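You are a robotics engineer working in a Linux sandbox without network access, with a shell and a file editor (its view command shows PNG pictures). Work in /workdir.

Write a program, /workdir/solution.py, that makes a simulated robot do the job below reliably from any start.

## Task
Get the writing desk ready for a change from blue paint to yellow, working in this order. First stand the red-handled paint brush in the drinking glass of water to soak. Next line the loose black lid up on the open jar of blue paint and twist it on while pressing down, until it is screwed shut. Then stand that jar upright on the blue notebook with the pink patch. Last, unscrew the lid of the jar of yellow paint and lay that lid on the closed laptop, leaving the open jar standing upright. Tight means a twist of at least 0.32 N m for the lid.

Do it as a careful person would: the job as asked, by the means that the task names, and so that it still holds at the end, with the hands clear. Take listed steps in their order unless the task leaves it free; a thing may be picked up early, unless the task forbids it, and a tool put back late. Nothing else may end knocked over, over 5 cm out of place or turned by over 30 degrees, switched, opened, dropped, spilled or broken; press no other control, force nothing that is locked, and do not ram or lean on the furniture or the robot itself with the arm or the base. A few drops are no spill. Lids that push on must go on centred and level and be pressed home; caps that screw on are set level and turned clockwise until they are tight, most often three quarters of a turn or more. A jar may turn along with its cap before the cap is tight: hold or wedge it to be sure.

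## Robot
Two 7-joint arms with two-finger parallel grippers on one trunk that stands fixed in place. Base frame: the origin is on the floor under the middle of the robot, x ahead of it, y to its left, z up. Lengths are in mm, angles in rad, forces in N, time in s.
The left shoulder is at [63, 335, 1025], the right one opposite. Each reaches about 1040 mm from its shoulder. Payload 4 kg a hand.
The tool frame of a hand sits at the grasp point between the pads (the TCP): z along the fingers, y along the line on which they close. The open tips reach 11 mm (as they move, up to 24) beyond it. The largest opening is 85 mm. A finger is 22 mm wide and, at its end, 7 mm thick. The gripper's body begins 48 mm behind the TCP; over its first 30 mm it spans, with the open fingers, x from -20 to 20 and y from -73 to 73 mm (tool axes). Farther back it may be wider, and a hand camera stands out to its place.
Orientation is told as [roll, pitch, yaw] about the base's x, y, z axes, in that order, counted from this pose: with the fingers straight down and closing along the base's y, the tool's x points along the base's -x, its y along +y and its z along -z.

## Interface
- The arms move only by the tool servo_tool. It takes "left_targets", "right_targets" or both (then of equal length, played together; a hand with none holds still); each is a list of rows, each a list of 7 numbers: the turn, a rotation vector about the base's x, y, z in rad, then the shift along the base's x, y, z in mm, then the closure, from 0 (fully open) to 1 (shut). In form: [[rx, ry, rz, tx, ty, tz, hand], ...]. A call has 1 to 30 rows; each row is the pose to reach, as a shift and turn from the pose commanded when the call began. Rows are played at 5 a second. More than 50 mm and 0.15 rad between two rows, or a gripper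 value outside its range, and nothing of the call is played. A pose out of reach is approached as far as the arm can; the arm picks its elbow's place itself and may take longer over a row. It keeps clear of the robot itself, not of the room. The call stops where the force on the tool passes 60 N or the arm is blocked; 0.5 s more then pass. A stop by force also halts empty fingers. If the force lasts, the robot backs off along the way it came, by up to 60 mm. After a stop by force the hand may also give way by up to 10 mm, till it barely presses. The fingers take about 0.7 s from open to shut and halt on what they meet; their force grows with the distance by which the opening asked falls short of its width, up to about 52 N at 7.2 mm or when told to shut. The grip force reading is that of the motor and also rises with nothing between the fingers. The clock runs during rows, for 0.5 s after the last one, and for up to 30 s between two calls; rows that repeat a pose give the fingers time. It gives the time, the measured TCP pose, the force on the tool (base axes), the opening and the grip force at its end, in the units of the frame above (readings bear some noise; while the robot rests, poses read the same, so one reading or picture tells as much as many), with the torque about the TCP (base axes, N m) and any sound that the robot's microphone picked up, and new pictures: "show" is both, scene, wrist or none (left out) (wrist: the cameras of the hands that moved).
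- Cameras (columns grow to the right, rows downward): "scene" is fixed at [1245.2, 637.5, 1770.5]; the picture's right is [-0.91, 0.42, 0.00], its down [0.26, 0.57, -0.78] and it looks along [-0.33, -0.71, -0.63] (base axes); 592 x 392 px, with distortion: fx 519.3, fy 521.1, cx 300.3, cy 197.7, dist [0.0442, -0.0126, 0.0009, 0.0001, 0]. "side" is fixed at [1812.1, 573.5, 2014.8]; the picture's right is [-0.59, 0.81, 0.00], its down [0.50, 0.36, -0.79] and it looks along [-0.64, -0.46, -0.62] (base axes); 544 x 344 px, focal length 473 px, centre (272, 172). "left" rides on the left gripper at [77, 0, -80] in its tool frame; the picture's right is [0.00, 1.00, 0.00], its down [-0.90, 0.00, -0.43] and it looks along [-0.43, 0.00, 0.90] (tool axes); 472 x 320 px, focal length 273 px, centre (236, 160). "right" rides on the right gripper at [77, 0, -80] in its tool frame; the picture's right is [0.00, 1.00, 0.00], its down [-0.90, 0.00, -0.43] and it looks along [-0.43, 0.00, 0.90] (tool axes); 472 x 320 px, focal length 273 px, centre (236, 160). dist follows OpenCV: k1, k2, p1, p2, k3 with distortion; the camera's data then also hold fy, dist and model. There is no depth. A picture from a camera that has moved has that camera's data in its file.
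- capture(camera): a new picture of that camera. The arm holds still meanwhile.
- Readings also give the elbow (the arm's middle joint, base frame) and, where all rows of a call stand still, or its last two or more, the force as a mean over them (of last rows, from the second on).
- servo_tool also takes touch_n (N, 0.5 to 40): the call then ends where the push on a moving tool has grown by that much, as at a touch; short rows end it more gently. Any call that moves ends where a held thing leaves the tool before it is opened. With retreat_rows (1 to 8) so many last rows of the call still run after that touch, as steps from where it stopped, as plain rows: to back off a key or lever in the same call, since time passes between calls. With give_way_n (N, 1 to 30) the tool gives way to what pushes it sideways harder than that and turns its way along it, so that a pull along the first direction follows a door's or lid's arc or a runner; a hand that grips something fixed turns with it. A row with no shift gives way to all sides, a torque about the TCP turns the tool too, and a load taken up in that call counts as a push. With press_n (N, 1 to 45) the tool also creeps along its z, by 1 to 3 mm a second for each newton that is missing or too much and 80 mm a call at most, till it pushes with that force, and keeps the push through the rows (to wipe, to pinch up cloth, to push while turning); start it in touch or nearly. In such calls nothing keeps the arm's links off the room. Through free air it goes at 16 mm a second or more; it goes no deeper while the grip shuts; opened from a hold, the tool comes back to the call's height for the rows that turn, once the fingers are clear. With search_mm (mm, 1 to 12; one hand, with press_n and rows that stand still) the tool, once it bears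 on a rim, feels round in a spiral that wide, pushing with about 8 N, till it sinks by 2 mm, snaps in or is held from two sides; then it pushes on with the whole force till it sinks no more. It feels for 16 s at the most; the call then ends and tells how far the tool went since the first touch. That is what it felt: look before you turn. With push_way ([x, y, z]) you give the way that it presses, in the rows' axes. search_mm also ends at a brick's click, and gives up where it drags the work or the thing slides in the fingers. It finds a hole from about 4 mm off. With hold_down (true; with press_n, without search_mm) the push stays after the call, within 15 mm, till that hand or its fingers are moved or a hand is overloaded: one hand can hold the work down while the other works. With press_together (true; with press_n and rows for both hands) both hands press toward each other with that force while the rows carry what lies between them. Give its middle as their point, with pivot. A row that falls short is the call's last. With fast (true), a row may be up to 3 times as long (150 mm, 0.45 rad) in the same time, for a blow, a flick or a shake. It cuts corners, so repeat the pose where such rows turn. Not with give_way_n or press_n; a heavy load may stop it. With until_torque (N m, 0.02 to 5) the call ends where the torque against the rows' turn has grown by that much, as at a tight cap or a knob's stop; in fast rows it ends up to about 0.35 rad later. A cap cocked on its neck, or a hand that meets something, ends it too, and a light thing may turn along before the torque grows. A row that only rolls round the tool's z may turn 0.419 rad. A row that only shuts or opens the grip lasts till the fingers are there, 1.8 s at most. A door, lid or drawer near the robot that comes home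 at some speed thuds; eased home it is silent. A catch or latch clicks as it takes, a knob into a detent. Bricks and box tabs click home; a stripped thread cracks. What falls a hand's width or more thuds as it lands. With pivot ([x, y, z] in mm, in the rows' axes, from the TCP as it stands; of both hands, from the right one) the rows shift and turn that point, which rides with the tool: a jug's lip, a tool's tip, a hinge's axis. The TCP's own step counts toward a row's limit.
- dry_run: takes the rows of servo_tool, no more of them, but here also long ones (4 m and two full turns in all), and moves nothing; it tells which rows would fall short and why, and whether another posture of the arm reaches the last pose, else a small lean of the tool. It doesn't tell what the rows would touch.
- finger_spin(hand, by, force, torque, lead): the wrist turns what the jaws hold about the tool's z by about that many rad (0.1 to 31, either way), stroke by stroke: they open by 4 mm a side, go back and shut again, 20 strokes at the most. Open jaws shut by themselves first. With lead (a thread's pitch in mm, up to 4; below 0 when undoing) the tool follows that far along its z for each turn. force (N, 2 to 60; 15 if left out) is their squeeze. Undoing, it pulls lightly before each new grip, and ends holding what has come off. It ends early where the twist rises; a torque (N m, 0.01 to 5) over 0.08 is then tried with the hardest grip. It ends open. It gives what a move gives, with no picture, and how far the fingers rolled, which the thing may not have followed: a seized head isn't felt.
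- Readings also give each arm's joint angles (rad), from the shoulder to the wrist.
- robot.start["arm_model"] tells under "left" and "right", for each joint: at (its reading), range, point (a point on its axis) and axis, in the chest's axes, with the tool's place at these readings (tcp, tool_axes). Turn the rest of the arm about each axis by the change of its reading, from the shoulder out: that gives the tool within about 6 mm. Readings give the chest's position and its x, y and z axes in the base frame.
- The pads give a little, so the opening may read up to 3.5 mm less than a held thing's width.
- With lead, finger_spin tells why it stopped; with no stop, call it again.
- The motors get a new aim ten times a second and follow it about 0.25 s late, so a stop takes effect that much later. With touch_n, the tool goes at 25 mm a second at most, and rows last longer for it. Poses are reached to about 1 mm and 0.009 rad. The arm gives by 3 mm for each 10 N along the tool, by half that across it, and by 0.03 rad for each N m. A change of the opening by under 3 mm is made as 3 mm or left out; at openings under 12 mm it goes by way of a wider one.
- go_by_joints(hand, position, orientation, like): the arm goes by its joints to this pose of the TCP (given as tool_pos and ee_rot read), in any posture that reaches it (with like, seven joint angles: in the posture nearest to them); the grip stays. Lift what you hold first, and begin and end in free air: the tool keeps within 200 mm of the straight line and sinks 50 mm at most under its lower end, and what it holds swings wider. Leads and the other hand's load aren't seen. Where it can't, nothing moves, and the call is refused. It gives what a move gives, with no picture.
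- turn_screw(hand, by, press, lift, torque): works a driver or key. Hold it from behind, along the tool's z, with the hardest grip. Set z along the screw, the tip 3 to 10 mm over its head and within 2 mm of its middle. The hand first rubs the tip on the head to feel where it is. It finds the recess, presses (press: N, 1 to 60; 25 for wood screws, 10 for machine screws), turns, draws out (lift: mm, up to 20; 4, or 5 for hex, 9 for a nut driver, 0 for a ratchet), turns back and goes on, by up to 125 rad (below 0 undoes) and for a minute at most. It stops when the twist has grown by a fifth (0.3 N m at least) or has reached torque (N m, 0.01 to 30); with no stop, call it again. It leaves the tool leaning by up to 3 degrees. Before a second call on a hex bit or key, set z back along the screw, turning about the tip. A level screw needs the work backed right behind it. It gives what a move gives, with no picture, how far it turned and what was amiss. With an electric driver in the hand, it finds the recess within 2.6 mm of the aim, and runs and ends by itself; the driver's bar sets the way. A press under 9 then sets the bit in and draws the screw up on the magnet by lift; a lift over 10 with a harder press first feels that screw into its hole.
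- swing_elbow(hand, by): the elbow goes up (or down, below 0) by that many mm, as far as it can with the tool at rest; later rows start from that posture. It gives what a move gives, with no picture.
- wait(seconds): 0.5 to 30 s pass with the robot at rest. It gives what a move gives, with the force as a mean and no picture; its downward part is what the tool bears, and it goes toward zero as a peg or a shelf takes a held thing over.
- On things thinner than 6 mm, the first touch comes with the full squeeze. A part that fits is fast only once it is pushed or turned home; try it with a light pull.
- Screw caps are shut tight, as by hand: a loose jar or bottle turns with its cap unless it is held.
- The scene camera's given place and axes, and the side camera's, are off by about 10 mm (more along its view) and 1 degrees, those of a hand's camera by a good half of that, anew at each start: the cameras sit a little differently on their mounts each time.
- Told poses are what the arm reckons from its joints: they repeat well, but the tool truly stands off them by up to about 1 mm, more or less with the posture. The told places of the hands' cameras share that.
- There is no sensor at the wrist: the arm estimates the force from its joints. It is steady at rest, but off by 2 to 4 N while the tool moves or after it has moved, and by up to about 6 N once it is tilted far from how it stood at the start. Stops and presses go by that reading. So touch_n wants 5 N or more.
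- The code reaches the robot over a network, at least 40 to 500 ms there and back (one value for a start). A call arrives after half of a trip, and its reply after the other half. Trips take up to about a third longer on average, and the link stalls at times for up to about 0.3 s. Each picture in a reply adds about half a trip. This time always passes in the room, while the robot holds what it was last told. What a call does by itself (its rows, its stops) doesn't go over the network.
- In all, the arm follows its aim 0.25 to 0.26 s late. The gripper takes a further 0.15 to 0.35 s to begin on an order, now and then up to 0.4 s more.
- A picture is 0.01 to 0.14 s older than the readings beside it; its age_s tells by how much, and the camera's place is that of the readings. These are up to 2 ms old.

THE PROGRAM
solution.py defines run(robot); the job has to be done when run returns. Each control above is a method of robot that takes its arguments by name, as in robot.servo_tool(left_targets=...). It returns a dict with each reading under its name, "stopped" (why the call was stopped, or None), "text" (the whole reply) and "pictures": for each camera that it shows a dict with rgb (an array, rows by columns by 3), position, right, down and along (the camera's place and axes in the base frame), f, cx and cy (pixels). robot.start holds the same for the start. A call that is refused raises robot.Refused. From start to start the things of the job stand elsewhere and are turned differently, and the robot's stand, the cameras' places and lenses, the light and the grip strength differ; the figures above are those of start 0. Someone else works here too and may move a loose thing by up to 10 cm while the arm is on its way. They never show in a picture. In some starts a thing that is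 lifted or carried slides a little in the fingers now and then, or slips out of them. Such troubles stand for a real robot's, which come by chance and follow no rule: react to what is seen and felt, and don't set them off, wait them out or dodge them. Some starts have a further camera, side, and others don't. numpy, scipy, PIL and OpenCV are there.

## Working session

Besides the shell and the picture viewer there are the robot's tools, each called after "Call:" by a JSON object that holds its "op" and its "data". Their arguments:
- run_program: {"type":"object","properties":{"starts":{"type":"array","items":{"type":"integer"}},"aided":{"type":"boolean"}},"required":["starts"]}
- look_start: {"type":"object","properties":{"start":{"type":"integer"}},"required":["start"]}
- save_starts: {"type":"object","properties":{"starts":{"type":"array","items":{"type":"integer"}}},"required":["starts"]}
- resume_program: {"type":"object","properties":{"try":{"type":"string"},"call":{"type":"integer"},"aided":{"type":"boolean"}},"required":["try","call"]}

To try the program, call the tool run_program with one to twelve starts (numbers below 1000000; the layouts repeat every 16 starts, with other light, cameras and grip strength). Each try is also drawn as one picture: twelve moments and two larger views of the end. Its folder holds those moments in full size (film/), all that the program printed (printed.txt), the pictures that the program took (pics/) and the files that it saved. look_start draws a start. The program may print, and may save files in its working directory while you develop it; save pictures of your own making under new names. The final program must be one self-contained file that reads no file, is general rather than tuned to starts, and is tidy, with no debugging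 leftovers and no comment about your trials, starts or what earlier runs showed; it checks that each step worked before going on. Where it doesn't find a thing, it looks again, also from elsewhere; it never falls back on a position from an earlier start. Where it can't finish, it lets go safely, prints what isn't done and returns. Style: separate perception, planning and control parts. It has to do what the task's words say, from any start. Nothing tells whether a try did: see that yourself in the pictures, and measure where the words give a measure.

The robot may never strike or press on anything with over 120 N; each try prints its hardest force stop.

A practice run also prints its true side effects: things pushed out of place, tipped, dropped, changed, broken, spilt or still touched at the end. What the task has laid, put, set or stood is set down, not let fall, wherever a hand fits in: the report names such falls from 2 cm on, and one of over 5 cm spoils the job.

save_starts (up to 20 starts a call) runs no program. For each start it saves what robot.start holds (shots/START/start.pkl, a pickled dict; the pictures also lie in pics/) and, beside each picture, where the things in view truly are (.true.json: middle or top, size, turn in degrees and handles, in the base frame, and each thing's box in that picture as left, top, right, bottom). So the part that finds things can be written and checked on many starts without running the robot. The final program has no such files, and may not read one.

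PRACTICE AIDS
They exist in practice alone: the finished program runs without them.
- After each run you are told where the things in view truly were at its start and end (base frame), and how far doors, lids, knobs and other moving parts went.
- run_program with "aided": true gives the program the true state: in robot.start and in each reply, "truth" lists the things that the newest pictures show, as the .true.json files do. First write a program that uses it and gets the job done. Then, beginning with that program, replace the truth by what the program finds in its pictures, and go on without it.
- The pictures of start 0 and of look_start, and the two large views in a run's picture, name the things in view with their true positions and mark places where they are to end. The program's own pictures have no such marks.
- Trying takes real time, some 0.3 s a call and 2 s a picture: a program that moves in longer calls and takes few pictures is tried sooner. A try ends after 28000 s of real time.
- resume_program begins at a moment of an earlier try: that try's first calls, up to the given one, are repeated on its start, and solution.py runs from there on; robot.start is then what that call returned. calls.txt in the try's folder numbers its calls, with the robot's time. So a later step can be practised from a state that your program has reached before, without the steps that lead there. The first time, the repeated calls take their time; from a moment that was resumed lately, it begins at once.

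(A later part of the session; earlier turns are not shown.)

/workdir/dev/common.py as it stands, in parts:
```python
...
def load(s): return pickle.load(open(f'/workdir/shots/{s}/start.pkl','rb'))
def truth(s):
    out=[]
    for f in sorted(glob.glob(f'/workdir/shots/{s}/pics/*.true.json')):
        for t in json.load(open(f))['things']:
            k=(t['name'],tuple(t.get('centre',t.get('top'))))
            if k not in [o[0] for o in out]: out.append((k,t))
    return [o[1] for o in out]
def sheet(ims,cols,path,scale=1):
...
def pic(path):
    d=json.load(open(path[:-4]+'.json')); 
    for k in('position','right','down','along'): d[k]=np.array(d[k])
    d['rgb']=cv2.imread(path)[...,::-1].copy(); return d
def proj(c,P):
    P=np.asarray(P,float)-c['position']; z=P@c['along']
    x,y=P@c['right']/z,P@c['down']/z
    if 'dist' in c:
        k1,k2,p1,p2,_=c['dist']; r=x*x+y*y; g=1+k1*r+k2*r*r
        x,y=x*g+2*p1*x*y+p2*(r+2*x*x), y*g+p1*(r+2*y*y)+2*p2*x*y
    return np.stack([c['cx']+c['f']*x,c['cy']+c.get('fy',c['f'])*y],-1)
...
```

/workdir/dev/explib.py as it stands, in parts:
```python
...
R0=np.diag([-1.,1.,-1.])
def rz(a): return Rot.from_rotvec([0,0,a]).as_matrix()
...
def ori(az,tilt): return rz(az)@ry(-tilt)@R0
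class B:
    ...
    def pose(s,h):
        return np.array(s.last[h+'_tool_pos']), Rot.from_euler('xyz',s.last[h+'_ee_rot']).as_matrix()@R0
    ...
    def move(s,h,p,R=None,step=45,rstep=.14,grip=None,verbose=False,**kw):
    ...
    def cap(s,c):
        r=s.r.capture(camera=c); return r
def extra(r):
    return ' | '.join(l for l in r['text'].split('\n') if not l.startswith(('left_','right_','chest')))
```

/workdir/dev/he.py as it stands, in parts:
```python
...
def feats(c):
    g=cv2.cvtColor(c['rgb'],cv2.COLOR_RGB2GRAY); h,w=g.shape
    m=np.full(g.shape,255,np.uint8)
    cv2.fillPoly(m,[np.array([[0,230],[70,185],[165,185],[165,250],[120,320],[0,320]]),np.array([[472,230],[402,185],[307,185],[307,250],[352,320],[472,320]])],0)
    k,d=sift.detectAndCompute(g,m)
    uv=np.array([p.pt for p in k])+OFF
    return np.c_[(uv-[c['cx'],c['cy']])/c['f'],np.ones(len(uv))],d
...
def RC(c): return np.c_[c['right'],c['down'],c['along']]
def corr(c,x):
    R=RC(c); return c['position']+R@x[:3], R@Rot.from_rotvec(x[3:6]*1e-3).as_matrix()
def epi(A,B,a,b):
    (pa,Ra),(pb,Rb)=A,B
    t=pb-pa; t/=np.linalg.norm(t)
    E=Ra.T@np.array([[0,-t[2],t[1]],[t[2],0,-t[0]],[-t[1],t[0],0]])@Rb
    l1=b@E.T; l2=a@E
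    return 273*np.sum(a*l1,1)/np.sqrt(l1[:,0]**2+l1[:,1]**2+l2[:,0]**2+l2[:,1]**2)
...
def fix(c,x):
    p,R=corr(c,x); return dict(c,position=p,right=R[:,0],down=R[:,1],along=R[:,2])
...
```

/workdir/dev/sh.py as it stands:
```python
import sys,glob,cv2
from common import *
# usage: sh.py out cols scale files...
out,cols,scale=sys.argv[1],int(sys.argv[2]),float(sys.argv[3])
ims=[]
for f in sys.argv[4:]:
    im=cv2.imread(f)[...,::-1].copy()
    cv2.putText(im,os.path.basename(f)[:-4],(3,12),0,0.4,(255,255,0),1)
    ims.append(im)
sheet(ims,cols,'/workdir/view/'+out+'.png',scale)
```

```bash
cd /workdir
cd dev; python3 - <<'E'
from common import *
s2=2**-.5
seen={}
for s in range(16):
    T=truth(s); nb=[t for t in T if t['name']=='notebook'][0]['centre']
    d=np.array([541,-541,766])-nb
    for t in T:
        c=np.array(t.get('centre',t.get('top')))+d
        uv=(round((c[0]+c[1])*s2),round((c[0]-c[1])*s2),c[2])
        if t['name'] in('water glass',): print(s,'glass',uv, 'blue',[(round((q['centre'][0]+d[0]+q['centre'][1]+d[1])*s2),round((q['centre'][0]+d[0]-q['centre'][1]-d[1])*s2)) for q in T if q['name']=='paint jar' and abs(q['yaw']-135)>0.5],'lap',[(round((q['centre'][0]+d[0]+q['centre'][1]+d[1])*s2),round((q['centre'][0]+d[0]-q['centre'][1]-d[1])*s2),q['yaw']-45) for q in T if q['name']=='laptop'],'stand',np.round([-(d[0]+d[1])*s2,-(d[0]-d[1])*s2]))
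        k=(t['name'],round(uv[0]/30),round(uv[2]/30))
        if t['name'] not in('water glass','paint jar','laptop','drinking glass','lid','laptop lid'): seen.setdefault(k,(uv,t.get('size'),t.get('foot_top_z')))
for k,v in sorted(seen.items()): print(k[0],[float(x) for x in v[0]],v[1:])
E
```

```text
0 glass (266, 783, np.float64(770.0)) blue [(226, 927)] lap [(566, 973, 1.0)] stand [-0. -0.]
1 glass (330, 832, np.float64(770.0)) blue [(304, 929)] lap [(634, 810, -100.0)] stand [-0. -0.]
2 glass (200, 887, np.float64(770.0)) blue [(304, 742)] lap [(633, 838, -207.0)] stand [-0. -0.]
4 glass (211, 837, np.float64(770.0)) blue [(285, 934)] lap [(636, 839, -64.0)] stand [49. -0.]
5 glass (211, 899, np.float64(770.0)) blue [(214, 791)] lap [(480, 916, -181.0)] stand [  -0. -100.]
6 glass (196, 897, np.float64(770.0)) blue [(267, 764)] lap [(620, 803, 7.0)] stand [-0. -0.]
7 glass (199, 815, np.float64(770.0)) blue [(242, 682)] lap [(480, 928, 8.0)] stand [-0. -0.]
8 glass (218, 832, np.float64(770.0)) blue [(310, 780)] lap [(570, 864, 101.0)] stand [-0. -0.]
9 glass (267, 752, np.float64(770.0)) blue [(273, 915)] lap [(625, 813, -98.0)] stand [49. -0.]
10 glass (381, 911, np.float64(770.0)) blue [(264, 783)] lap [(664, 919, -105.0)] stand [-0. -0.]
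11 glass (265, 771, np.float64(770.0)) blue [(237, 907)] lap [(624, 807, 105.0)] stand [-0. -0.]
12 glass (216, 908, np.float64(770.0)) blue [(291, 716)] lap [(662, 861, 2.0)] stand [-0. -0.]
13 glass (216, 911, np.float64(770.0)) blue [(383, 795)] lap [(586, 835, 91.0)] stand [49. -0.]
14 glass (241, 880, np.float64(770.0)) blue [(384, 885)] lap [(609, 900, -102.0)] stand [ -0. -49.]
15 glass (223, 902, np.float64(770.0)) blue [(258, 756)] lap [(494, 957, -180.0)] stand [49. -0.]
binder clip jaw [169.0, 1036.0, 1139.0] (None, None)
charm drawing [-219.0, 1022.0, 1009.0] ([78.0, 130.0, 1.0], [944.0, 1074.0])
charm drawing [-220.0, 1022.0, 1145.0] ([78.0, 130.0, 1.0], [1080.0, 1210.0])
charm drawing [-221.0, 1021.0, 1284.0] ([77.0, 129.0, 1.0], [1219.0, 1348.0])
desk lamp [-55.0, 928.0, 789.0] ([100.0, 100.0, 50.0], [764.0, 815.0])
desk lamp arm [-82.0, 960.0, 1034.0] (None, None)
desk lamp head [1.0, 965.0, 1223.0] (None, None)
desk lamp switch [-51.0, 897.0, 795.0] (None, None)
desk tray [5.0, 965.0, 783.0] ([190.0, 240.0, 45.0], [760.0, 806.0])
fair pass [25.0, 1073.0, 1220.0] ([50.0, 10.0, 621.0], [910.0, 1531.0])
fair pass [75.0, 1076.0, 1210.0] ([47.0, 10.0, 641.0], [890.0, 1531.0])
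fair pass [75.0, 1056.0, 1250.0] ([47.0, 10.0, 561.0], [970.0, 1531.0])
fair pass [76.0, 1076.0, 1210.0] ([47.0, 10.0, 641.0], [890.0, 1531.0])
glasses case [45.0, 1022.0, 784.0] ([60.0, 130.0, 40.0], [754.0, 813.0])
knitted scarf [372.0, 122.0, 699.0] (None, None)
notebook [0.0, 765.0, 766.0] ([170.0, 200.0, 12.0], [760.0, 772.0])
paint brush [-45.0, 708.0, 776.0] ([9.0, 8.0, 240.0], [772.0, 780.0])
potted snake plant [-334.0, 864.0, 895.0] ([62.0, 61.0, 220.0], [785.0, 1005.0])
stone [-359.0, 791.0, 807.0] ([60.0, 40.0, 44.0], [785.0, 829.0])
window planter [-464.0, 614.0, 915.0] ([402.0, 208.0, 260.0], [785.0, 1045.0])
```

```bash
cd /workdir
cat > dev/e6.py <<'E'
def top(az,tilt): return ori(az,tilt)@rz(np.pi)
def uv(u,v,z): return np.array([(u+v)*2**-.5,(u-v)*2**-.5,z])
def joints(b,h,p,R,like=None):
    e=Rot.from_matrix(R@R0.T).as_euler('xyz')
    kw={} if like is None else {'like':like}
    b.last=b.r.go_by_joints(hand=h,position=[float(v) for v in p],orientation=[float(v) for v in e],**kw)
    print('joints',b.last[h+'_tool_pos'],b.last[h+'_joint angles'],b.last[h+'_elbow'],extra(b.last))
def run(robot):
    b=B(robot); d=np.radians
    for p in([480,150,1200],[560,250,1200],[450,300,1230],[400,80,1230],[600,100,1180]):
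        b.move('left',p,ori(-0.3,-0.35)); b.cap('left')
    Rh=top(d(-45),d(80))
    joints(b,'left',uv(450,600,1000),Rh,[0.8,1.0,0,1.5,0,-0.9,0])
    for u,z,t in((450,1000,110),(350,1080,110),(250,1000,110),(520,1080,105)):
        b.move('left',uv(u,640,z),top(d(-45),d(t))); b.cap('left')
    b.move('left',uv(530,660,900),Rh,grip=0.3)
    for t,z in((80,791),(90,791)):
        b.move('left',uv(530,680,z),top(d(-45),d(t)))
        b.move('left',uv(530,740,z),step=3,touch_n=6); p=b.pose('left')[0]; print('TOUCH',t,(p[0]-p[1])*2**-.5,p[2])
        b.move('left',uv(530,680,z))
    b.move('left',uv(530,680,850))
    for t in(75,68,60):
        b.move('left',uv(530,790,830),top(d(-45),d(t)))
        b.move('left',uv(530,790,770),step=3,touch_n=6); print('TOUCHZ',t,b.pose('left')[0][2]-761)
        b.move('left',uv(530,790,830))
E
cat dev/explib.py dev/e6.py > solution.py
```

```text
(no output)
```

Call:
{"op": "run_program", "data": {"starts": [0]}}

```text
start 0: the program ran to its end; ended at 55 s after 36 calls; force stops 0; side effects: none; picture: runs/008_start0/film.png
truly, at the start (base frame, mm): paint brush middle [469.0, -532.0, 776.0], turned -135.0 degrees; water glass top [742.0, -366.0, 770.0], turned 94.0 degrees; paint jar middle [815.0, -496.0, 795.0], turned -139.0 degrees; notebook middle [541.0, -541.0, 766.0], turned 138.0 degrees; paint jar middle [785.0, -234.0, 795.0], turned 135.0 degrees; laptop middle [1088.0, -288.0, 766.0], turned 46.0 degrees; desk lamp arm middle [621.0, -737.0, 1034.0], turned to -0.3 degrees (shut -10.0, open 80.0); desk lamp head middle [683.0, -682.0, 1223.0], turned to 0.0 degrees (shut -50.0, open 10.0); lid middle [616.0, -389.0, 769.0], turned 134.0 degrees; lid middle [786.0, -234.0, 826.0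], turned 135.0 degrees; desk lamp switch middle [598.0, -670.0, 795.0], turned to -0.0 degrees (shut 0.0, open 50.0); potted snake plant middle [375.0, -847.0, 895.0], turned 135.0 degrees; charm drawing middle [567.0, -878.0, 1145.0], turned 171.0 degrees; desk lamp middle [617.0, -695.0, 789.0], turned 135.0 degrees; charm drawing middle [568.0, -878.0, 1009.0], turned 171.0 degrees; drinking glass middle [742.0, -366.0, 823.0], turned 94.0 degrees
truly, at the end (base frame, mm): paint brush middle [469.0, -532.0, 776.0], turned -135.0 degrees; water glass top [742.0, -366.0, 770.0], turned 94.0 degrees; paint jar middle [815.0, -496.0, 795.0], turned -139.0 degrees; notebook middle [541.0, -541.0, 766.0], turned 138.0 degrees; paint jar middle [785.0, -234.0, 795.0], turned 135.0 degrees; laptop middle [1088.0, -288.0, 766.0], turned 46.0 degrees; woven desk mat middle [934.0, -276.0, 761.0], its own corners [[1313.0, -157.0, 761.0], [1058.0, 103.0, 761.0], [558.0, -386.0, 761.0], [812.0, -645.0, 761.0]], 100% lying open; lid middle [786.0, -234.0, 826.0], turned 135.0 degrees; writing desk drawer middle [988.0, -136.0, 669.0], slid to 0.0 (shut 0.0, open 270.0); laptop lid middle [1089.0, -290.0, 775.0], turned to -0.0 degrees (shut 0.0, open 105.0); drinking glass middle [742.0, -366.0, 823.0], turned 94.0 degrees; desk lamp arm middle [621.0, -737.0, 1034.0], turned to -0.3 degrees (shut -10.0, open 80.0); shopping list middle [1161.0, -369.0, 973.0], turned -135.0 degrees; greeting note middle [1089.0, -466.0, 960.0], turned -135.0 degrees; desk lamp head middle [683.0, -682.0, 1223.0], turned to 0.0 degrees (shut -50.0, open 10.0); lid middle [616.0, -389.0, 769.0], turned 134.0 degrees
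truly, parts that move: desk lamp arm turns from -10 (shut) to 80 (open) degrees: -0.3 at the start, -0.3 to -0.3 on the way, -0.3 at the end; desk lamp head turns from -50 (shut) to 10 (open) degrees: 0 at the start, 0 to 0 on the way, 0 at the end; desk lamp switch turns from 0 (shut) to 50 (open) degrees: -0 at the start, -0 to -0 on the way, -0 at the end; writing desk drawer slides from 0 (shut) to 270 (open) mm: 0 at the start, 0 to 0 on the way, 0 at the end; laptop lid turns from 0 (shut) to 105 (open) degrees: -0 at the start, -0 to -0 on the way, -0 at the end; binder clip jaw turns from 0 (shut) to 30 (open) degrees: -0 at the start, -0 to -0 on the way, -0 at the end; binder clip jaw turns from 0 (shut) to 30 (open) degrees: -0 at the start, -0 to -0 on the way, -0 at the end; binder clip jaw turns from 0 (shut) to 30 (open) degrees: -0 at the start, -0 to -0 on the way, -0 at the end
 (left hand): the force on the tool changed by as much as was asked; the commanded pose now lies on the row's line, as far along as the tool got q [0.339, 1.614, -0.122, 0.724, 0.641, -0.815, -0.333] [458.0, 195.1, 1006.8]
TOUCH 90 713.5414528953452 790.8
move left [ 855.6 -106.1  791. ] err [ 0.3  1.2 -0.3] 0.001 F [-0.6, 1.3, -1.3] T [-0.09, -0.16, -0.67] w 59.1 0.0 stop None q [0.302, 1.55, -0.129, 0.92, 0.614, -0.93, -0.251] [463.0, 209.9, 1033.9]
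move left [ 855.6 -106.1  850. ] err [-0.6 -0.4 -0.1] 0.0 F [-1.7, 0.1, -0.1] T [0.2, -0.1, -0.28] w 59.1 0.0 stop None q [0.297, 1.419, -0.14, 1.033, 0.609, -0.906, -0.25] [459.0, 214.1, 1089.0]
move left [ 933.4 -183.8  830. ] err [-1.3 -0.2 -0.3] 0.01 F [-1.1, 1.7, -2.2] T [-0.14, -0.31, -0.36] w 59.1 0.0 stop None q [0.464, 1.705, 1.422, 0.044, 0.518, -0.372, -1.868] [437.1, 153.1, 961.8]
move left [ 933.4 -183.8  770. ] err [-1.2  1.  54.3] 0.002 F [0.3, 0.7, -0.4] T [0.08, -0.11, -0.31] w 59.1 0.0 stop None q [0.463, 1.714, 1.414, 0.04, 0.51, -0.365, -1.848] [436.9, 153.9, 959.0]
TOUCHZ 75 63.299999999999955
move left [ 933.4 -183.8  830. ] err [-0.8 -0.1  0. ] 0.0 F [-0.9, 0.8, -1.5] T [-0.07, -0.29, -0.31] w 59.1 0.0 stop None q [0.468, 1.705, 1.417, 0.051, 0.518, -0.374, -1.862] [436.1, 151.9, 962.0]
move left [ 933.4 -183.8  830. ] err [-1.4  0.2 -0.1] 0.103 F [0.0, -0.6, -1.5] T [-0.17, -0.19, -0.31] w 59.1 0.1 stop None q [0.463, 1.7, 1.459, 0.038, 0.543, -0.377, -1.932] [438.0, 154.1, 964.0]
move left [ 933.4 -183.8  770. ] err [-3.5  1.2 45. ] 0.002 F [-0.5, -0.9, -2.6] T [-0.05, -0.25, -0.07] w 59.1 0.0 stop None q [0.464, 1.723, 1.515, 0.038, 0.438, -0.367, -1.881] [436.1, 154.1, 954.9]
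TOUCHZ 68 54.0
move left [ 933.4 -183.8  830. ] err [-1.4  0.4  0. ] 0.002 F [-1.1, 0.0, -2.9] T [-0.2, -0.49, -0.06] w 59.1 0.1 stop None q [0.466, 1.702, 1.552, 0.04, 0.459, -0.377, -1.941] [437.0, 153.1, 964.2]
move left [ 933.4 -183.8  830. ] err [-1.   0.6  1. ] 0.232 F [-0.7, 0.9, -0.8] T [0.09, -0.29, -0.21] w 59.1 0.1 stop None q [0.471, 1.696, 1.567, 0.047, 0.478, -0.38, -1.97] [436.9, 152.1, 966.0]
move left [ 933.4 -183.8  770. ] err [-3.2  1.6 46.5] 0.002 F [0.2, 0.5, -1.3] T [0.07, -0.27, -0.41] w 59.1 0.1 stop None q [0.466, 1.717, 1.62, 0.037, 0.393, -0.368, -1.934] [436.0, 153.9, 956.9]
TOUCHZ 60 55.5
move left [ 933.4 -183.8  830. ] err [-1.2  0.6  0.3] 0.002 F [-0.8, 0.2, -0.5] T [0.2, 0.08, -0.29] w 59.1 0.0 stop None q [0.466, 1.698, 1.642, 0.035, 0.422, -0.374, -1.99] [438.0, 153.0, 965.0]
```

```bash
cd /workdir/dev; grep -E "TOUCH|joints" ../runs/008*/printed.txt | cut -c1-200; python3 - <<'E'
from he import *
import matplotlib
E
python3 - <<'E'
from he import *
cs=[fix(pic(f),np.array([4.28,0.47,6.42,11.76,8.51,8.71])) for f in sorted(glob.glob('../runs/008_start0/pics/*left.png'))]
F=[feats(c) for c in cs]; P=[];C=[]
bf=cv2.BFMatcher()
for i in range(len(cs)):
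  for j in range(i):
    m=[p for p,q in bf.knnMatch(F[i][1],F[j][1],k=2) if p.distance<0.75*q.distance]
    if not m: continue
    a=F[i][0][[p.queryIdx for p in m]]; b=F[j][0][[p.trainIdx for p in m]]
    ok=abs(epi(corr(cs[i],np.zeros(6)),corr(cs[j],np.zeros(6)),a,b))<1.5
    for x,y in zip(a[ok],b[ok]):
        d1=RC(cs[i])@x; d2=RC(cs[j])@y
        t=np.linalg.lstsq(np.c_[d1,-d2],cs[j]['position']-cs[i]['position'],rcond=None)[0]
        if min(t)>100: P.append(cs[i]['position']+t[0]*d1)
P=np.array(P); s=2**-.5; U=np.c_[(P[:,0]+P[:,1])*s,(P[:,0]-P[:,1])*s,P[:,2]]
ch=U[(U[:,1]<600)&(U[:,2]>600)&(U[:,2]<1150)&(U[:,1]>-100)]
print('chair',len(ch)); 
for u in range(150,800,50):
    k=ch[(ch[:,0]>=u)&(ch[:,0]<u+50)]
    if len(k): print(u,len(k),'top',np.round(k[np.argsort(-k[:,2])[:3]]).tolist(),'maxv',np.round(k[np.argsort(-k[:,1])[:1]]).tolist())
sh=U[(U[:,1]>850)&(U[:,1]<1045)&(U[:,2]>880)]
print(np.round(sh[np.argsort(sh[:,1])][:40]).astype(int).tolist())
sheet([c['rgb'] for c in cs[1:9]],4,'../view/a.png',0.8)
E
```

```text
joints [742.3, -105.5, 1000.0] [0.34, 0.869, -0.166, 1.6, 0.466, -0.719, -0.168] [364.1, 228.1, 1297.0] clock: 15.8
TOUCH 80 720.4710993509733 791.1
TOUCH 90 713.5414528953452 790.8
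TOUCHZ 75 63.299999999999955
TOUCHZ 68 54.0
TOUCHZ 60 55.5
chair 3771
150 9 top [[195.0, 313.0, 890.0], [189.0, 266.0, 875.0], [176.0, 350.0, 863.0]] maxv [[187.0, 441.0, 673.0]]
200 13 top [[222.0, 309.0, 981.0], [213.0, 335.0, 958.0], [208.0, 351.0, 941.0]] maxv [[204.0, 461.0, 655.0]]
250 10 top [[295.0, 261.0, 1095.0], [281.0, 286.0, 1068.0], [277.0, 283.0, 1049.0]] maxv [[298.0, 499.0, 613.0]]
300 86 top [[311.0, 269.0, 1095.0], [310.0, 380.0, 1056.0], [305.0, 320.0, 1034.0]] maxv [[311.0, 510.0, 647.0]]
350 315 top [[367.0, 325.0, 1073.0], [368.0, 269.0, 1069.0], [352.0, 203.0, 1051.0]] maxv [[354.0, 479.0, 691.0]]
400 757 top [[437.0, 251.0, 1135.0], [423.0, 338.0, 1121.0], [450.0, 180.0, 1106.0]] maxv [[447.0, 538.0, 943.0]]
450 763 top [[452.0, 283.0, 1146.0], [493.0, 189.0, 1110.0], [454.0, 261.0, 1099.0]] maxv [[480.0, 555.0, 899.0]]
500 98 top [[515.0, 196.0, 1068.0], [517.0, 325.0, 1041.0], [531.0, 183.0, 1034.0]] maxv [[548.0, 526.0, 823.0]]
550 436 top [[554.0, 176.0, 1026.0], [582.0, 201.0, 1025.0], [573.0, 156.0, 1017.0]] maxv [[581.0, 555.0, 611.0]]
600 528 top [[610.0, 153.0, 988.0], [610.0, 153.0, 988.0], [617.0, 165.0, 988.0]] maxv [[633.0, 540.0, 786.0]]
650 643 top [[652.0, 170.0, 962.0], [681.0, 186.0, 957.0], [690.0, 187.0, 951.0]] maxv [[660.0, 357.0, 631.0]]
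700 78 top [[703.0, 174.0, 923.0], [703.0, 174.0, 923.0], [704.0, 174.0, 922.0]] maxv [[731.0, 483.0, 670.0]]
750 7 top [[774.0, 179.0, 870.0], [795.0, 167.0, 845.0], [769.0, 179.0, 806.0]] maxv [[792.0, 215.0, 608.0]]
[[394, 927, 1115], [478, 977, 1172], [303, 990, 1176], [305, 996, 1148], [305, 996, 1148], [305, 997, 1148], [305, 997, 1148], [305, 999, 1149], [305, 999, 1149], [375, 1000, 1209], [476, 1000, 1101], [285, 1001, 1164], [294, 1004, 1270], [301, 1005, 1148], [301, 1005, 1148], [301, 1009, 1150], [301, 1009, 1150], [397, 1009, 1185], [425, 1012, 1175], [302, 1013, 1151], [302, 1013, 1151], [133, 1015, 1197], [133, 1015, 1197], [535, 1016, 1206], [409, 1019, 1218], [383, 1020, 1188], [394, 1021, 1179], [476, 1021, 1294], [373, 1022, 1160], [378, 1022, 1181], [370, 1022, 1182], [395, 1022, 1178], [388, 1022, 1180], [388, 1022, 1180], [388, 1022, 1180], [388, 1022, 1180], [388, 1022, 1180], [383, 1022, 1184], [446, 1023, 1202], [383, 1023, 1184]]Traceback (most recent call last):
  File "<stdin>", line 2, in <module>
ModuleNotFoundError: No module named 'matplotlib'
```

View /workdir/view/a.png

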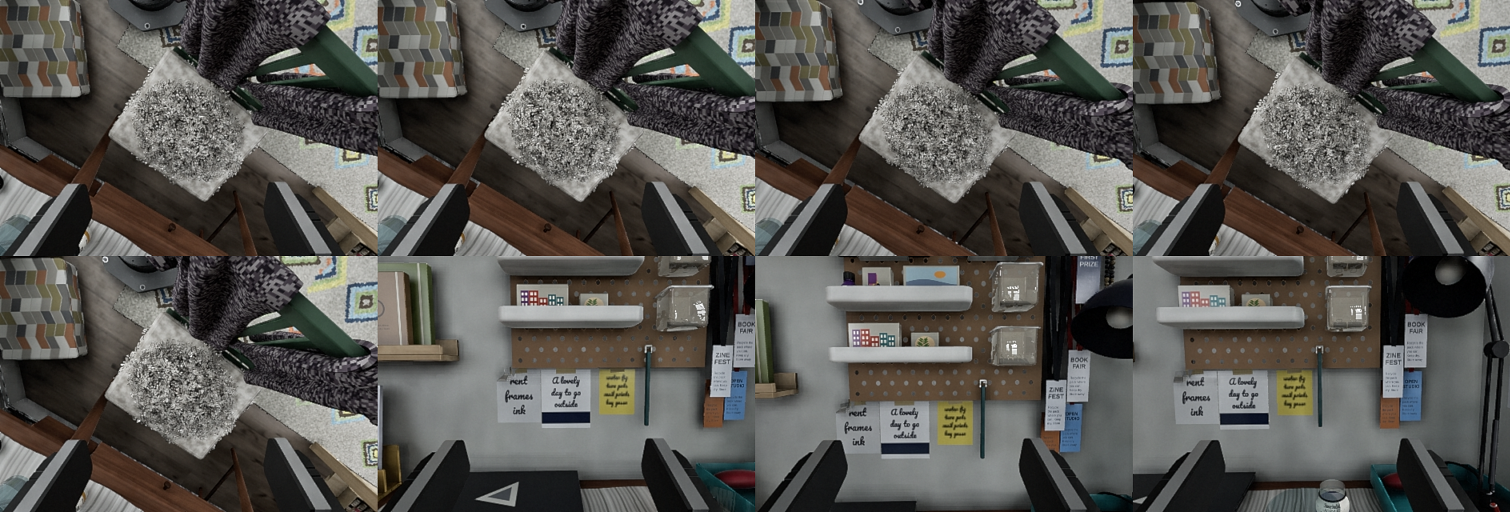

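```bash
cd /workdir/dev; head -5 ../runs/008*/printed.txt | cut -c1-250; python3 - <<'E'
from he import *
fs=sorted(glob.glob('../runs/008_start0/pics/*left.png'))[:2]
cs=[fix(pic(f),np.array([4.28,0.47,6.42,11.76,8.51,8.71])) for f in fs]+[load(s)['pictures']['left'] for s in (1,2,6,7,8,10,11,12)]
F=[feats(c) for c in cs]; P=[];C=[]
bf=cv2.BFMatcher()
for i in range(len(cs)):
  for j in range(i):
    if np.linalg.norm(cs[j]['position']-cs[i]['position'])<120: continue
    m=[p for p,q in bf.knnMatch(F[i][1],F[j][1],k=2) if p.distance<0.7*q.distance]
    if not m: continue
    a=F[i][0][[p.queryIdx for p in m]]; b=F[j][0][[p.trainIdx for p in m]]
    ok=abs(epi(corr(cs[i],np.zeros(6)),corr(cs[j],np.zeros(6)),a,b))<6
    for x,y in zip(a[ok],b[ok]):
        d1=RC(cs[i])@x; d2=RC(cs[j])@y
        t=np.linalg.lstsq(np.c_[d1,-d2],cs[j]['position']-cs[i]['position'],rcond=None)[0]
        if min(t)>100: P.append(cs[i]['position']+t[0]*d1)
P=np.array(P); s=2**-.5; U=np.c_[(P[:,0]+P[:,1])*s,(P[:,0]-P[:,1])*s,P[:,2]]
ch=U[(U[:,1]<600)&(U[:,2]>600)&(U[:,2]<1150)&(U[:,1]>-100)]
print('chair',len(ch)); 
for u in range(150,800,50):
    k=ch[(ch[:,0]>=u)&(ch[:,0]<u+50)]
    if len(k): print(u,len(k),'top',np.round(k[np.argsort(-k[:,2])[:3]]).tolist(),'maxv',np.round(k[np.argsort(-k[:,1])[:1]]).tolist())
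ims=[]
for s_ in (0,8,11,13):
    d=load(s_); c=d['pictures']['scene'] if s_ else d['pictures']['side']; im=c['rgb'].copy(); du=49 if s_==13 else 0
    box=np.array([[(u+du+v)*s,(u+du-v)*s,z] for u in(300,720) for v in (100,200) for z in (500,900)])
    q=proj(c,box).astype(int)
    for i in range(8):
        for j in range(i):
            if bin(i^j).count('1')==1: cv2.line(im,tuple(map(int,q[i])),tuple(map(int,q[j])),(0,255,0),1)
    ims.append(im[:,250:])
sheet(ims,4,'../view/a.png')
E
```

```text
move left [ 480  150 1200] err [ 28.7 -73.7 -62.2] 0.219 F [-1.0, -1.4, -1.4] T [0.18, -0.06, 0.11] w 85.2 0.1 stop None q [0.426, 0.698, -0.18, 0.576, 0.052, 2.04, 2.752] [307.2, 223.8, 1348.0]
move left [ 560  250 1200] err [ -50.5 -168.6  -61. ] 0.216 F [-1.5, -0.4, -0.1] T [-0.01, -0.19, -0.14] w 85.2 0.1 stop None q [0.435, 0.691, -0.126, 0.579, 0.021, 2.044, 2.777] [305.0, 222.1, 1348.7]
move left [ 450  300 1230] err [  54.8 -199.6  -82.6] 0.208 F [-0.5, -0.4, 0.4] T [-0.06, -0.06, -0.22] w 85.2 0.1 stop None q [0.443, 0.651, -0.003, 0.623, -0.049, 2.047, 2.848] [292.1, 225.0, 1360.2]
move left [ 400   80 1230] err [ 99.6  19.4 -78.4] 0.202 F [-1.0, -0.3, -0.5] T [0.0, -0.1, -0.24] w 85.2 0.0 stop None q [0.449, 0.641, -0.007, 0.628, -0.047, 2.051, 2.85] [288.9, 226.1, 1362.2]
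move left [ 600  100 1180] err [-98.9  -0.2 -28.5] 0.202 F [-1.5, 0.1, -0.1] T [-0.07, -0.17, -0.25] w 85.2 0.1 stop None q [0.419, 0.648, -0.093, 0.618, 0.002, 2.054, 2.827] [293.9, 231.9, 1360.9]
chair 34
150 1 top [[184.0, 472.0, 813.0]] maxv [[184.0, 472.0, 813.0]]
200 1 top [[212.0, 590.0, 758.0]] maxv [[212.0, 590.0, 758.0]]
450 4 top [[466.0, 457.0, 1002.0], [493.0, 157.0, 857.0], [491.0, 152.0, 809.0]] maxv [[466.0, 457.0, 1002.0]]
500 2 top [[513.0, 136.0, 775.0], [531.0, 102.0, 725.0]] maxv [[513.0, 136.0, 775.0]]
550 10 top [[580.0, 166.0, 865.0], [580.0, 156.0, 863.0], [579.0, 173.0, 839.0]] maxv [[554.0, 183.0, 754.0]]
600 7 top [[614.0, 182.0, 755.0], [633.0, 178.0, 736.0], [642.0, 218.0, 646.0]] maxv [[636.0, 258.0, 602.0]]
650 9 top [[668.0, 198.0, 763.0], [653.0, 211.0, 728.0], [655.0, 211.0, 725.0]] maxv [[662.0, 218.0, 723.0]]
```

View /workdir/view/a.png

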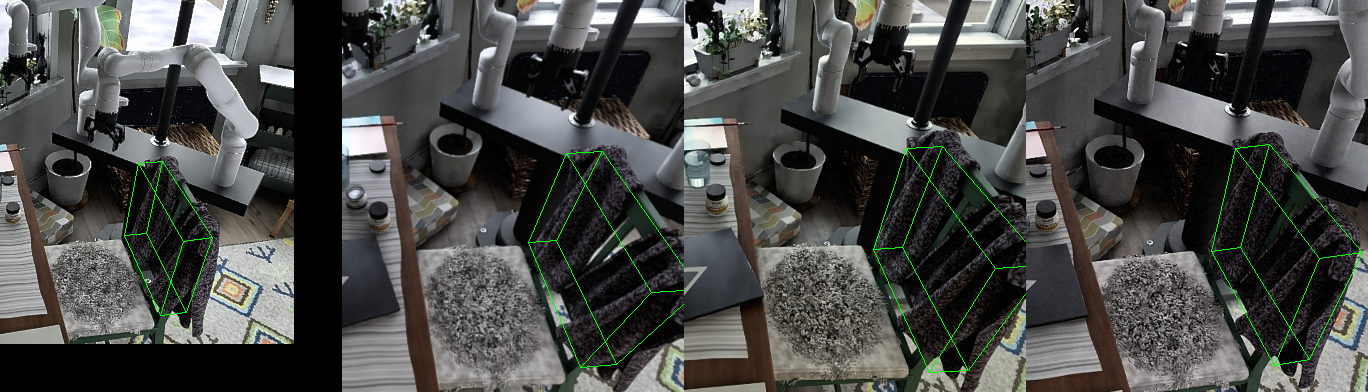

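```bash
cd /workdir
mkdir -p dev/src; cat > dev/src/p1_geometry.py <<'E'
"""Change a writing desk over from blue paint to yellow.

The right hand fetches, sets down and twists; the left hand steadies a jar near the desk's
front edge and lends its camera. The parts below are: geometry, perception, planning, control
and the job itself. Lengths are in mm and angles in rad, in the robot's base frame.
"""
import itertools
from dataclasses import dataclass
from functools import cached_property, lru_cache

import cv2
import numpy as np
from scipy import ndimage, optimize, sparse
from scipy.sparse.csgraph import dijkstra
from scipy.spatial.transform import Rotation

# ======================================================================================
# Geometry: sizes of the things, poses and the desk's frame
# ======================================================================================

DEG = np.pi / 180
UP = np.array([0.0, 0.0, 1.0])

DESK_Z, MAT_Z, NOTEBOOK_Z, LAPTOP_Z = 760.0, 761.0, 772.0, 778.0  # heights of the tops
DESK_SIZE = (1000.0, 440.0)  # the part of the top that is searched: along, deep
NOTEBOOK_SIZE, LAPTOP_SIZE = (200.0, 170.0), (310.0, 220.0)
LID_RADIUS, LID_HEIGHT = 25.5, 14.3
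JAR_RADIUS, JAR_HEIGHT, CAPPED_HEIGHT = 30.0, 68.0, 72.0
BEAD_RADIUS, BEAD_HEIGHT = 24.5, 54.5  # the dark ring under a jar's neck
GLASS_FOOT_RADIUS, GLASS_RIM_RADIUS, GLASS_HEIGHT, GLASS_FLOOR = 29.0, 42.0, 125.0, 9.0
BRUSH_LENGTH, BRUSH_RADIUS = 240.0, 4.2
FULL_OPENING = 85.0


class Trouble(Exception):
    """A step did not go as planned and has to be looked at afresh."""


def unit(vector):
    return vector / np.linalg.norm(vector, axis=-1, keepdims=True)


def length(vector):
    return np.linalg.norm(vector, axis=-1)


def level(heading):
    """The horizontal unit vector(s) of the given heading(s)."""
    heading = np.asarray(heading, float)
    return np.stack([np.cos(heading), np.sin(heading), np.zeros_like(heading)], -1)


def heading_of(vector):
    return np.arctan2(vector[..., 1], vector[..., 0])


def wrapped(angle):
    return (angle + np.pi) % (2 * np.pi) - np.pi


def at_height(point, z):
    point = np.array(point, float)
    point[..., 2] = z
    return point


def apart(a, b):
    """Horizontal distance."""
    return length((a - b)[..., :2])


def hand_axes(heading, tilt=0.0):
    """Tool axes with the fingers tilted from straight down toward the heading, camera on top."""
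    heading, tilt = np.broadcast_arrays(heading, tilt)
    ahead, cos, sin = level(heading), np.cos(tilt)[..., None], np.sin(tilt)[..., None]
    x, z = cos * ahead + sin * UP, sin * ahead - cos * UP
    return np.stack([x, np.cross(z, x), z], -1)


class Pose:
    """One pose of a tool, or an array of them: position p and axes R (as columns)."""

    def __init__(self, p, R):
        shape = np.broadcast_shapes(np.shape(p)[:-1], np.shape(R)[:-2])
        self.p = np.broadcast_to(np.asarray(p, float), shape + (3,))
        self.R = np.broadcast_to(R, shape + (3, 3))
        self.shape = shape

    def __getitem__(self, index):
        return Pose(self.p[index], self.R[index])

    def __len__(self):
        return self.shape[0]

    @staticmethod
    def joined(poses):
        return Pose(np.concatenate([pose.p.reshape(-1, 3) for pose in poses]),
                    np.concatenate([pose.R.reshape(-1, 3, 3) for pose in poses]))

    @property
    def heading(self):
        return wrapped(heading_of(self.R[..., 1]) + np.pi / 2)

    def shifted(self, shift):
        return Pose(self.p + shift, self.R)

    def backed(self, distance):
        """Drawn back along the fingers."""
        return self.shifted(-distance * self.R[..., 2])

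    def turned(self, angle):
        """Turned about the vertical through the tool's point."""
        return Pose(self.p, Rotation.from_rotvec(angle * UP).as_matrix() @ self.R)

    def to_base(self, points):
        return points @ np.swapaxes(self.R, -1, -2) + (self.p[..., None, :] if self.shape else self.p)

    def to_tool(self, points):
        return (points - self.p) @ self.R

    def turn_to(self, other):
        return Rotation.from_matrix(other.R @ self.R.T).as_rotvec()


def sampled(route, step, turn):
    """Poses along the straight legs of a route, without its first one."""
    legs = []
    for a, b in zip(route, route[1:]):
        rotation = a.turn_to(b)
        count = max(1, int(np.ceil(max(length(b.p - a.p) / step, length(rotation) / turn))))
        share = np.arange(1, count + 1)[:, None] / count
        legs.append(Pose(a.p + share * (b.p - a.p), Rotation.from_rotvec(share * rotation).as_matrix() @ a.R))
    return Pose.joined(legs)


@dataclass
class Desk:
    """The desk's frame: from its front corner at the window, along the front edge and in depth."""
    corner: np.ndarray
    inward: float  # heading from the front edge to the wall

    @property
    def along(self):
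        return level(self.inward + np.pi / 2)

    def point(self, along, deep, z=MAT_Z):
        along, deep = np.asarray(along, float)[..., None], np.asarray(deep, float)[..., None]
        return at_height(self.corner + along * self.along + deep * level(self.inward), z)

    def coordinates(self, point):
        return (point - self.corner) @ self.along, (point - self.corner) @ level(self.inward)

    def grid(self, along, deep, step, z=MAT_Z):
        return self.point(*np.meshgrid(np.arange(*along, step), np.arange(*deep, step), indexing="ij"), z)


@dataclass
class Slab:
    """A flat rectangular thing: the middle of its top, the heading of its long side, its size."""
    top: np.ndarray
    heading: float
    size: tuple

    def inset(self, point):
        """How far inside the outline a point lies."""
        offset = point - self.top
        return np.minimum(self.size[0] / 2 - abs(offset @ level(self.heading)),
                          self.size[1] / 2 - abs(offset @ level(self.heading + np.pi / 2)))


@dataclass
class Brush:
    tip: np.ndarray  # the end of the bristles
    end: np.ndarray  # the end of the handle

    @property
    def axis(self):
        return unit(self.end - self.tip)


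@dataclass
class World:
    """Where things were last seen. Round things are given by the middle of their foot."""
    desk: Desk = None
    notebook: Slab = None
    laptop: Slab = None
    brush: Brush = None
    glass: np.ndarray = None
    blue_jar: np.ndarray = None
    yellow_jar: np.ndarray = None
    lid: np.ndarray = None  # the lid that lies loose

    def surface(self, point):
        """The height of what a thing rests on at this place."""
        z = np.full(np.shape(point)[:-1], MAT_Z)
        for slab in (self.notebook, self.laptop):
            if slab is not None:
                z = np.where(slab.inset(point) > 0, slab.top[2], z)
        return z


def tip_reach(opening):
    """How far the finger tips stand beyond the tool's point at this opening."""
    return np.sqrt(57.0 ** 2 - (opening / 2 - 4.9) ** 2) - 32.5


def hand_boxes(opening):
    """The hand's outline as boxes (low corner, high corner) in the tool's frame, fingers first."""
    tip, half, knuckle = tip_reach(opening), opening / 2, 58.0 + 0.22 * opening
    fingers = [((-11, half, tip - 10), (11, half + 7, tip)),
               ((-11, half, tip - 41), (11, half + 13, tip - 10)),
               ((-17, min(half, 30), -100), (17, knuckle, tip - 41))]
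    mirrored = [((a[0], -b[1], a[2]), (b[0], -a[1], b[2])) for a, b in fingers]
    body = [((-20, -30, -95), (20, 30, -48)),  # palm
            ((-62, -18, -132), (-36, 18, -80)),  # connector
            ((66, -17, -125), (102, 17, -86)),  # camera
            ((38, -6, -135), (66, 6, -108)),  # its stalk
            ((38, -46, -200), (88, 46, -138))]  # wrist module
    return np.array(fingers + mirrored + body, float)

E
cat > dev/e7.py <<'E'
def rig_move(robot,side,last,route,step=45,turn=.12,c=0.):
    R=Rotation.from_euler('xyz',last[side+'_ee_rot']).as_matrix()@np.diag([-1.,1,-1]); cur=Pose(last[side+'_tool_pos'],R)
    S=sampled([cur]+route,step,turn)
    for i in range(0,len(S),24):
        R=Rotation.from_euler('xyz',last[side+'_ee_rot']).as_matrix()@np.diag([-1.,1,-1]); cur=Pose(last[side+'_tool_pos'],R)
        rows=[[*map(float,cur.turn_to(S[k])),*map(float,S[k].p-cur.p),c] for k in range(i,min(i+24,len(S)))]
        last=robot.servo_tool(**{side+'_targets':rows})
    e=length(np.array(last[side+'_tool_pos'])-route[-1].p)
    if e>3 or last['stopped']: print('SHORT',side,np.round(route[-1].p),round(e),last['stopped'],last[side+'_joint angles'])
    return last
def aimed(target,heading,tilt,dist):
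    R=hand_axes(heading,tilt); return Pose(target-dist*R@np.array([-.43,0,.903])-R@np.array([77,0,-80.]),R)
def run(robot):
    import pickle
    T=robot.start['truth']; nb=np.array([t for t in T if t['name']=='notebook'][0]['centre'])
    desk=Desk(np.zeros(3),-45*DEG); desk.corner=at_height(nb-120*desk.along-135*level(desk.inward),0)
    data=[]
    def cap(side,last,tag):
        r=robot.capture(camera=side); data.append((tag,side,last[side+'_grip_width'],r['truth']))
    e=Rotation.from_matrix(hand_axes(-50*DEG,80*DEG)@np.diag([-1.,1,-1])).as_euler('xyz')
    last=robot.go_by_joints(hand='left',position=[650.,80.,1050.],orientation=list(map(float,e)),like=[0.6,0.8,0,1.9,0,-0.9,0])
    print(last['left_joint angles'])
    hub=np.array([430,-370,1080.])
    last=rig_move(robot,'right',last,[Pose(hub,hand_axes(-180*DEG))]); cap('right',last,'hub')
    last=rig_move(robot,'right',last,[Pose(hub,hand_axes(-90*DEG))])
    for (a,b),h,t,d in[((130,100),-10,25,400),((350,170),-45,45,420),((370,200),40,25,400),((520,170),10,35,410),((720,220),15,52,480)]:
        last=rig_move(robot,'right',last,[aimed(desk.point(a,b),h*DEG,t*DEG,d)]); cap('right',last,'survey')
    T=[t for d in data for t in d[3]]
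    def find(n,f=lambda t:True): return np.array([t for t in T if t['name']==n and f(t)][-1].get('centre'))
    blue=find('paint jar',lambda t:abs(t['yaw']-135)>.5); yel=find('paint jar',lambda t:abs(t['yaw']-135)<=.5); lid=find('lid',lambda t:t['centre'][2]<790); gl=find('drinking glass')
    last=rig_move(robot,'right',last,[Pose(at_height(yel,990),hand_axes(10*DEG,30*DEG)).shifted(-100*level(10*DEG))])
    for tag,P,h,t,d in[('yellow',yel+[0,0,30],10,35,200),('blue',blue+[0,0,20],0,40,230),('glass',gl,-10,35,290),('lid',lid,-30,0,250)]:
        last=rig_move(robot,'right',last,[aimed(P,h*DEG,t*DEG,d)]); cap('right',last,tag)
    last=rig_move(robot,'right',last,[Pose(desk.point(75,130,900),hand_axes(-45*DEG))],c=0.7); cap('right',last,'brush')
    last=rig_move(robot,'right',last,[Pose(hub,hand_axes(-45*DEG))])
    last=rig_move(robot,'left',last,[Pose(at_height(gl,980)-330*level(-70*DEG),hand_axes(-70*DEG,92*DEG))]); cap('left',last,'obs')
    last=rig_move(robot,'left',last,[Pose(at_height(yel,900)-170*level(-45*DEG),hand_axes(-45*DEG,75*DEG))]); cap('left',last,'pre')
    last=rig_move(robot,'left',last,[Pose(at_height(yel,810)-110*level(-45*DEG),hand_axes(-45*DEG,80*DEG))]); cap('left',last,'hold')
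    pickle.dump(dict(data=data,corner=desk.corner),open('data.pkl','wb'))
E
cat dev/src/p1_geometry.py dev/e7.py > solution.py
```

```text
(no output)
```

Call:
{"op": "run_program", "data": {"starts": [9], "aided": true}}

```text
start 9: the program ran to its end; ended at 58 s after 32 calls; force stops 0; side effects: none; picture: runs/009_start9/film.png
truly, at the start (base frame, mm): paint brush middle [504.0, -497.0, 776.0], turned -135.0 degrees; water glass top [755.0, -308.0, 770.0], turned 31.0 degrees; paint jar middle [875.0, -419.0, 795.0], turned 171.0 degrees; notebook middle [576.0, -506.0, 766.0], turned 138.0 degrees; paint jar middle [821.0, -198.0, 795.0], turned 135.0 degrees; laptop middle [1052.0, -98.0, 766.0], turned -53.0 degrees; desk lamp arm middle [657.0, -702.0, 1034.0], turned to -0.3 degrees (shut -10.0, open 80.0); desk lamp head middle [719.0, -646.0, 1223.0], turned to 0.0 degrees (shut -50.0, open 10.0); potted snake plant middle [410.0, -812.0, 895.0], turned 135.0 degrees; charm drawing middle [602.0, -843.0, 1145.0], turned 171.0 degrees; desk lamp switch middle [633.0, -634.0, 795.0], turned to -0.0 degrees (shut 0.0, open 50.0); stone middle [340.0, -778.0, 807.0], turned 171.0 degrees; charm drawing middle [603.0, -843.0, 1009.0], turned 171.0 degrees; window planter middle [141.0, -726.0, 915.0], turned 171.0 degrees; lid middle [651.0, -354.0, 769.0], turned 135.0 degrees; charm drawing middle [601.0, -843.0, 1284.0], turned 171.0 degrees
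truly, at the end (base frame, mm): paint brush middle [504.0, -497.0, 776.0], turned -135.0 degrees; water glass top [755.0, -308.0, 770.0], turned 31.0 degrees; paint jar middle [875.0, -419.0, 795.0], turned 171.0 degrees; notebook middle [576.0, -506.0, 766.0], turned 138.0 degrees; paint jar middle [821.0, -198.0, 795.0], turned 135.0 degrees; laptop middle [1052.0, -98.0, 766.0], turned -53.0 degrees; lid middle [821.0, -199.0, 826.0], turned 135.0 degrees; drinking glass middle [755.0, -308.0, 824.0], turned 31.0 degrees; lid middle [651.0, -354.0, 769.0], turned 135.0 degrees; woven desk mat middle [969.0, -241.0, 761.0], its own corners [[1349.0, -122.0, 761.0], [1094.0, 138.0, 761.0], [593.0, -350.0, 761.0], [848.0, -610.0, 761.0]], 100% lying open; laptop lid middle [1051.0, -99.0, 775.0], turned to -0.0 degrees (shut 0.0, open 105.0); writing desk drawer middle [1023.0, -101.0, 669.0], slid to 0.0 (shut 0.0, open 270.0); desk lamp arm middle [657.0, -702.0, 1034.0], turned to -0.3 degrees (shut -10.0, open 80.0); fleece seat pad middle [699.0, 102.0, 471.0]; desk lamp head middle [719.0, -646.0, 1223.0], turned to 0.0 degrees (shut -50.0, open 10.0)
truly, parts that move: desk lamp arm turns from -10 (shut) to 80 (open) degrees: -0.3 at the start, -0.3 to -0.3 on the way, -0.3 at the end; desk lamp head turns from -50 (shut) to 10 (open) degrees: 0 at the start, 0 to 0 on the way, 0 at the end; desk lamp switch turns from 0 (shut) to 50 (open) degrees: -0 at the start, -0 to -0 on the way, -0 at the end; binder clip jaw turns from 0 (shut) to 30 (open) degrees: -0 at the start, -0 to -0 on the way, -0 at the end; binder clip jaw turns from 0 (shut) to 30 (open) degrees: -0 at the start, -0 to -0 on the way, -0 at the end; binder clip jaw turns from 0 (shut)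 to 30 (open) degrees: -0 at the start, -0 to -0 on the way, -0 at the end; laptop lid turns from 0 (shut) to 105 (open) degrees: -0 at the start, -0 to -0 on the way, -0 at the end; writing desk drawer slides from 0 (shut) to 270 (open) mm: 0 at the start, 0 to 0 on the way, 0 at the end
[-0.36, 0.679, -0.572, 2.004, 0.965, -0.789, -0.208]
```

```bash
cd /workdir/dev; ls ../runs/009*; cat ../runs/009*/printed.txt; python3 sh.py a 5 0.8 $(ls ../runs/009*/pics/*.png | grep -v 000_)
```

```text
calls.txt
data.pkl
film
film.png
pics
printed.txt
solution.py
[-0.36, 0.679, -0.572, 2.004, 0.965, -0.789, -0.208]
```

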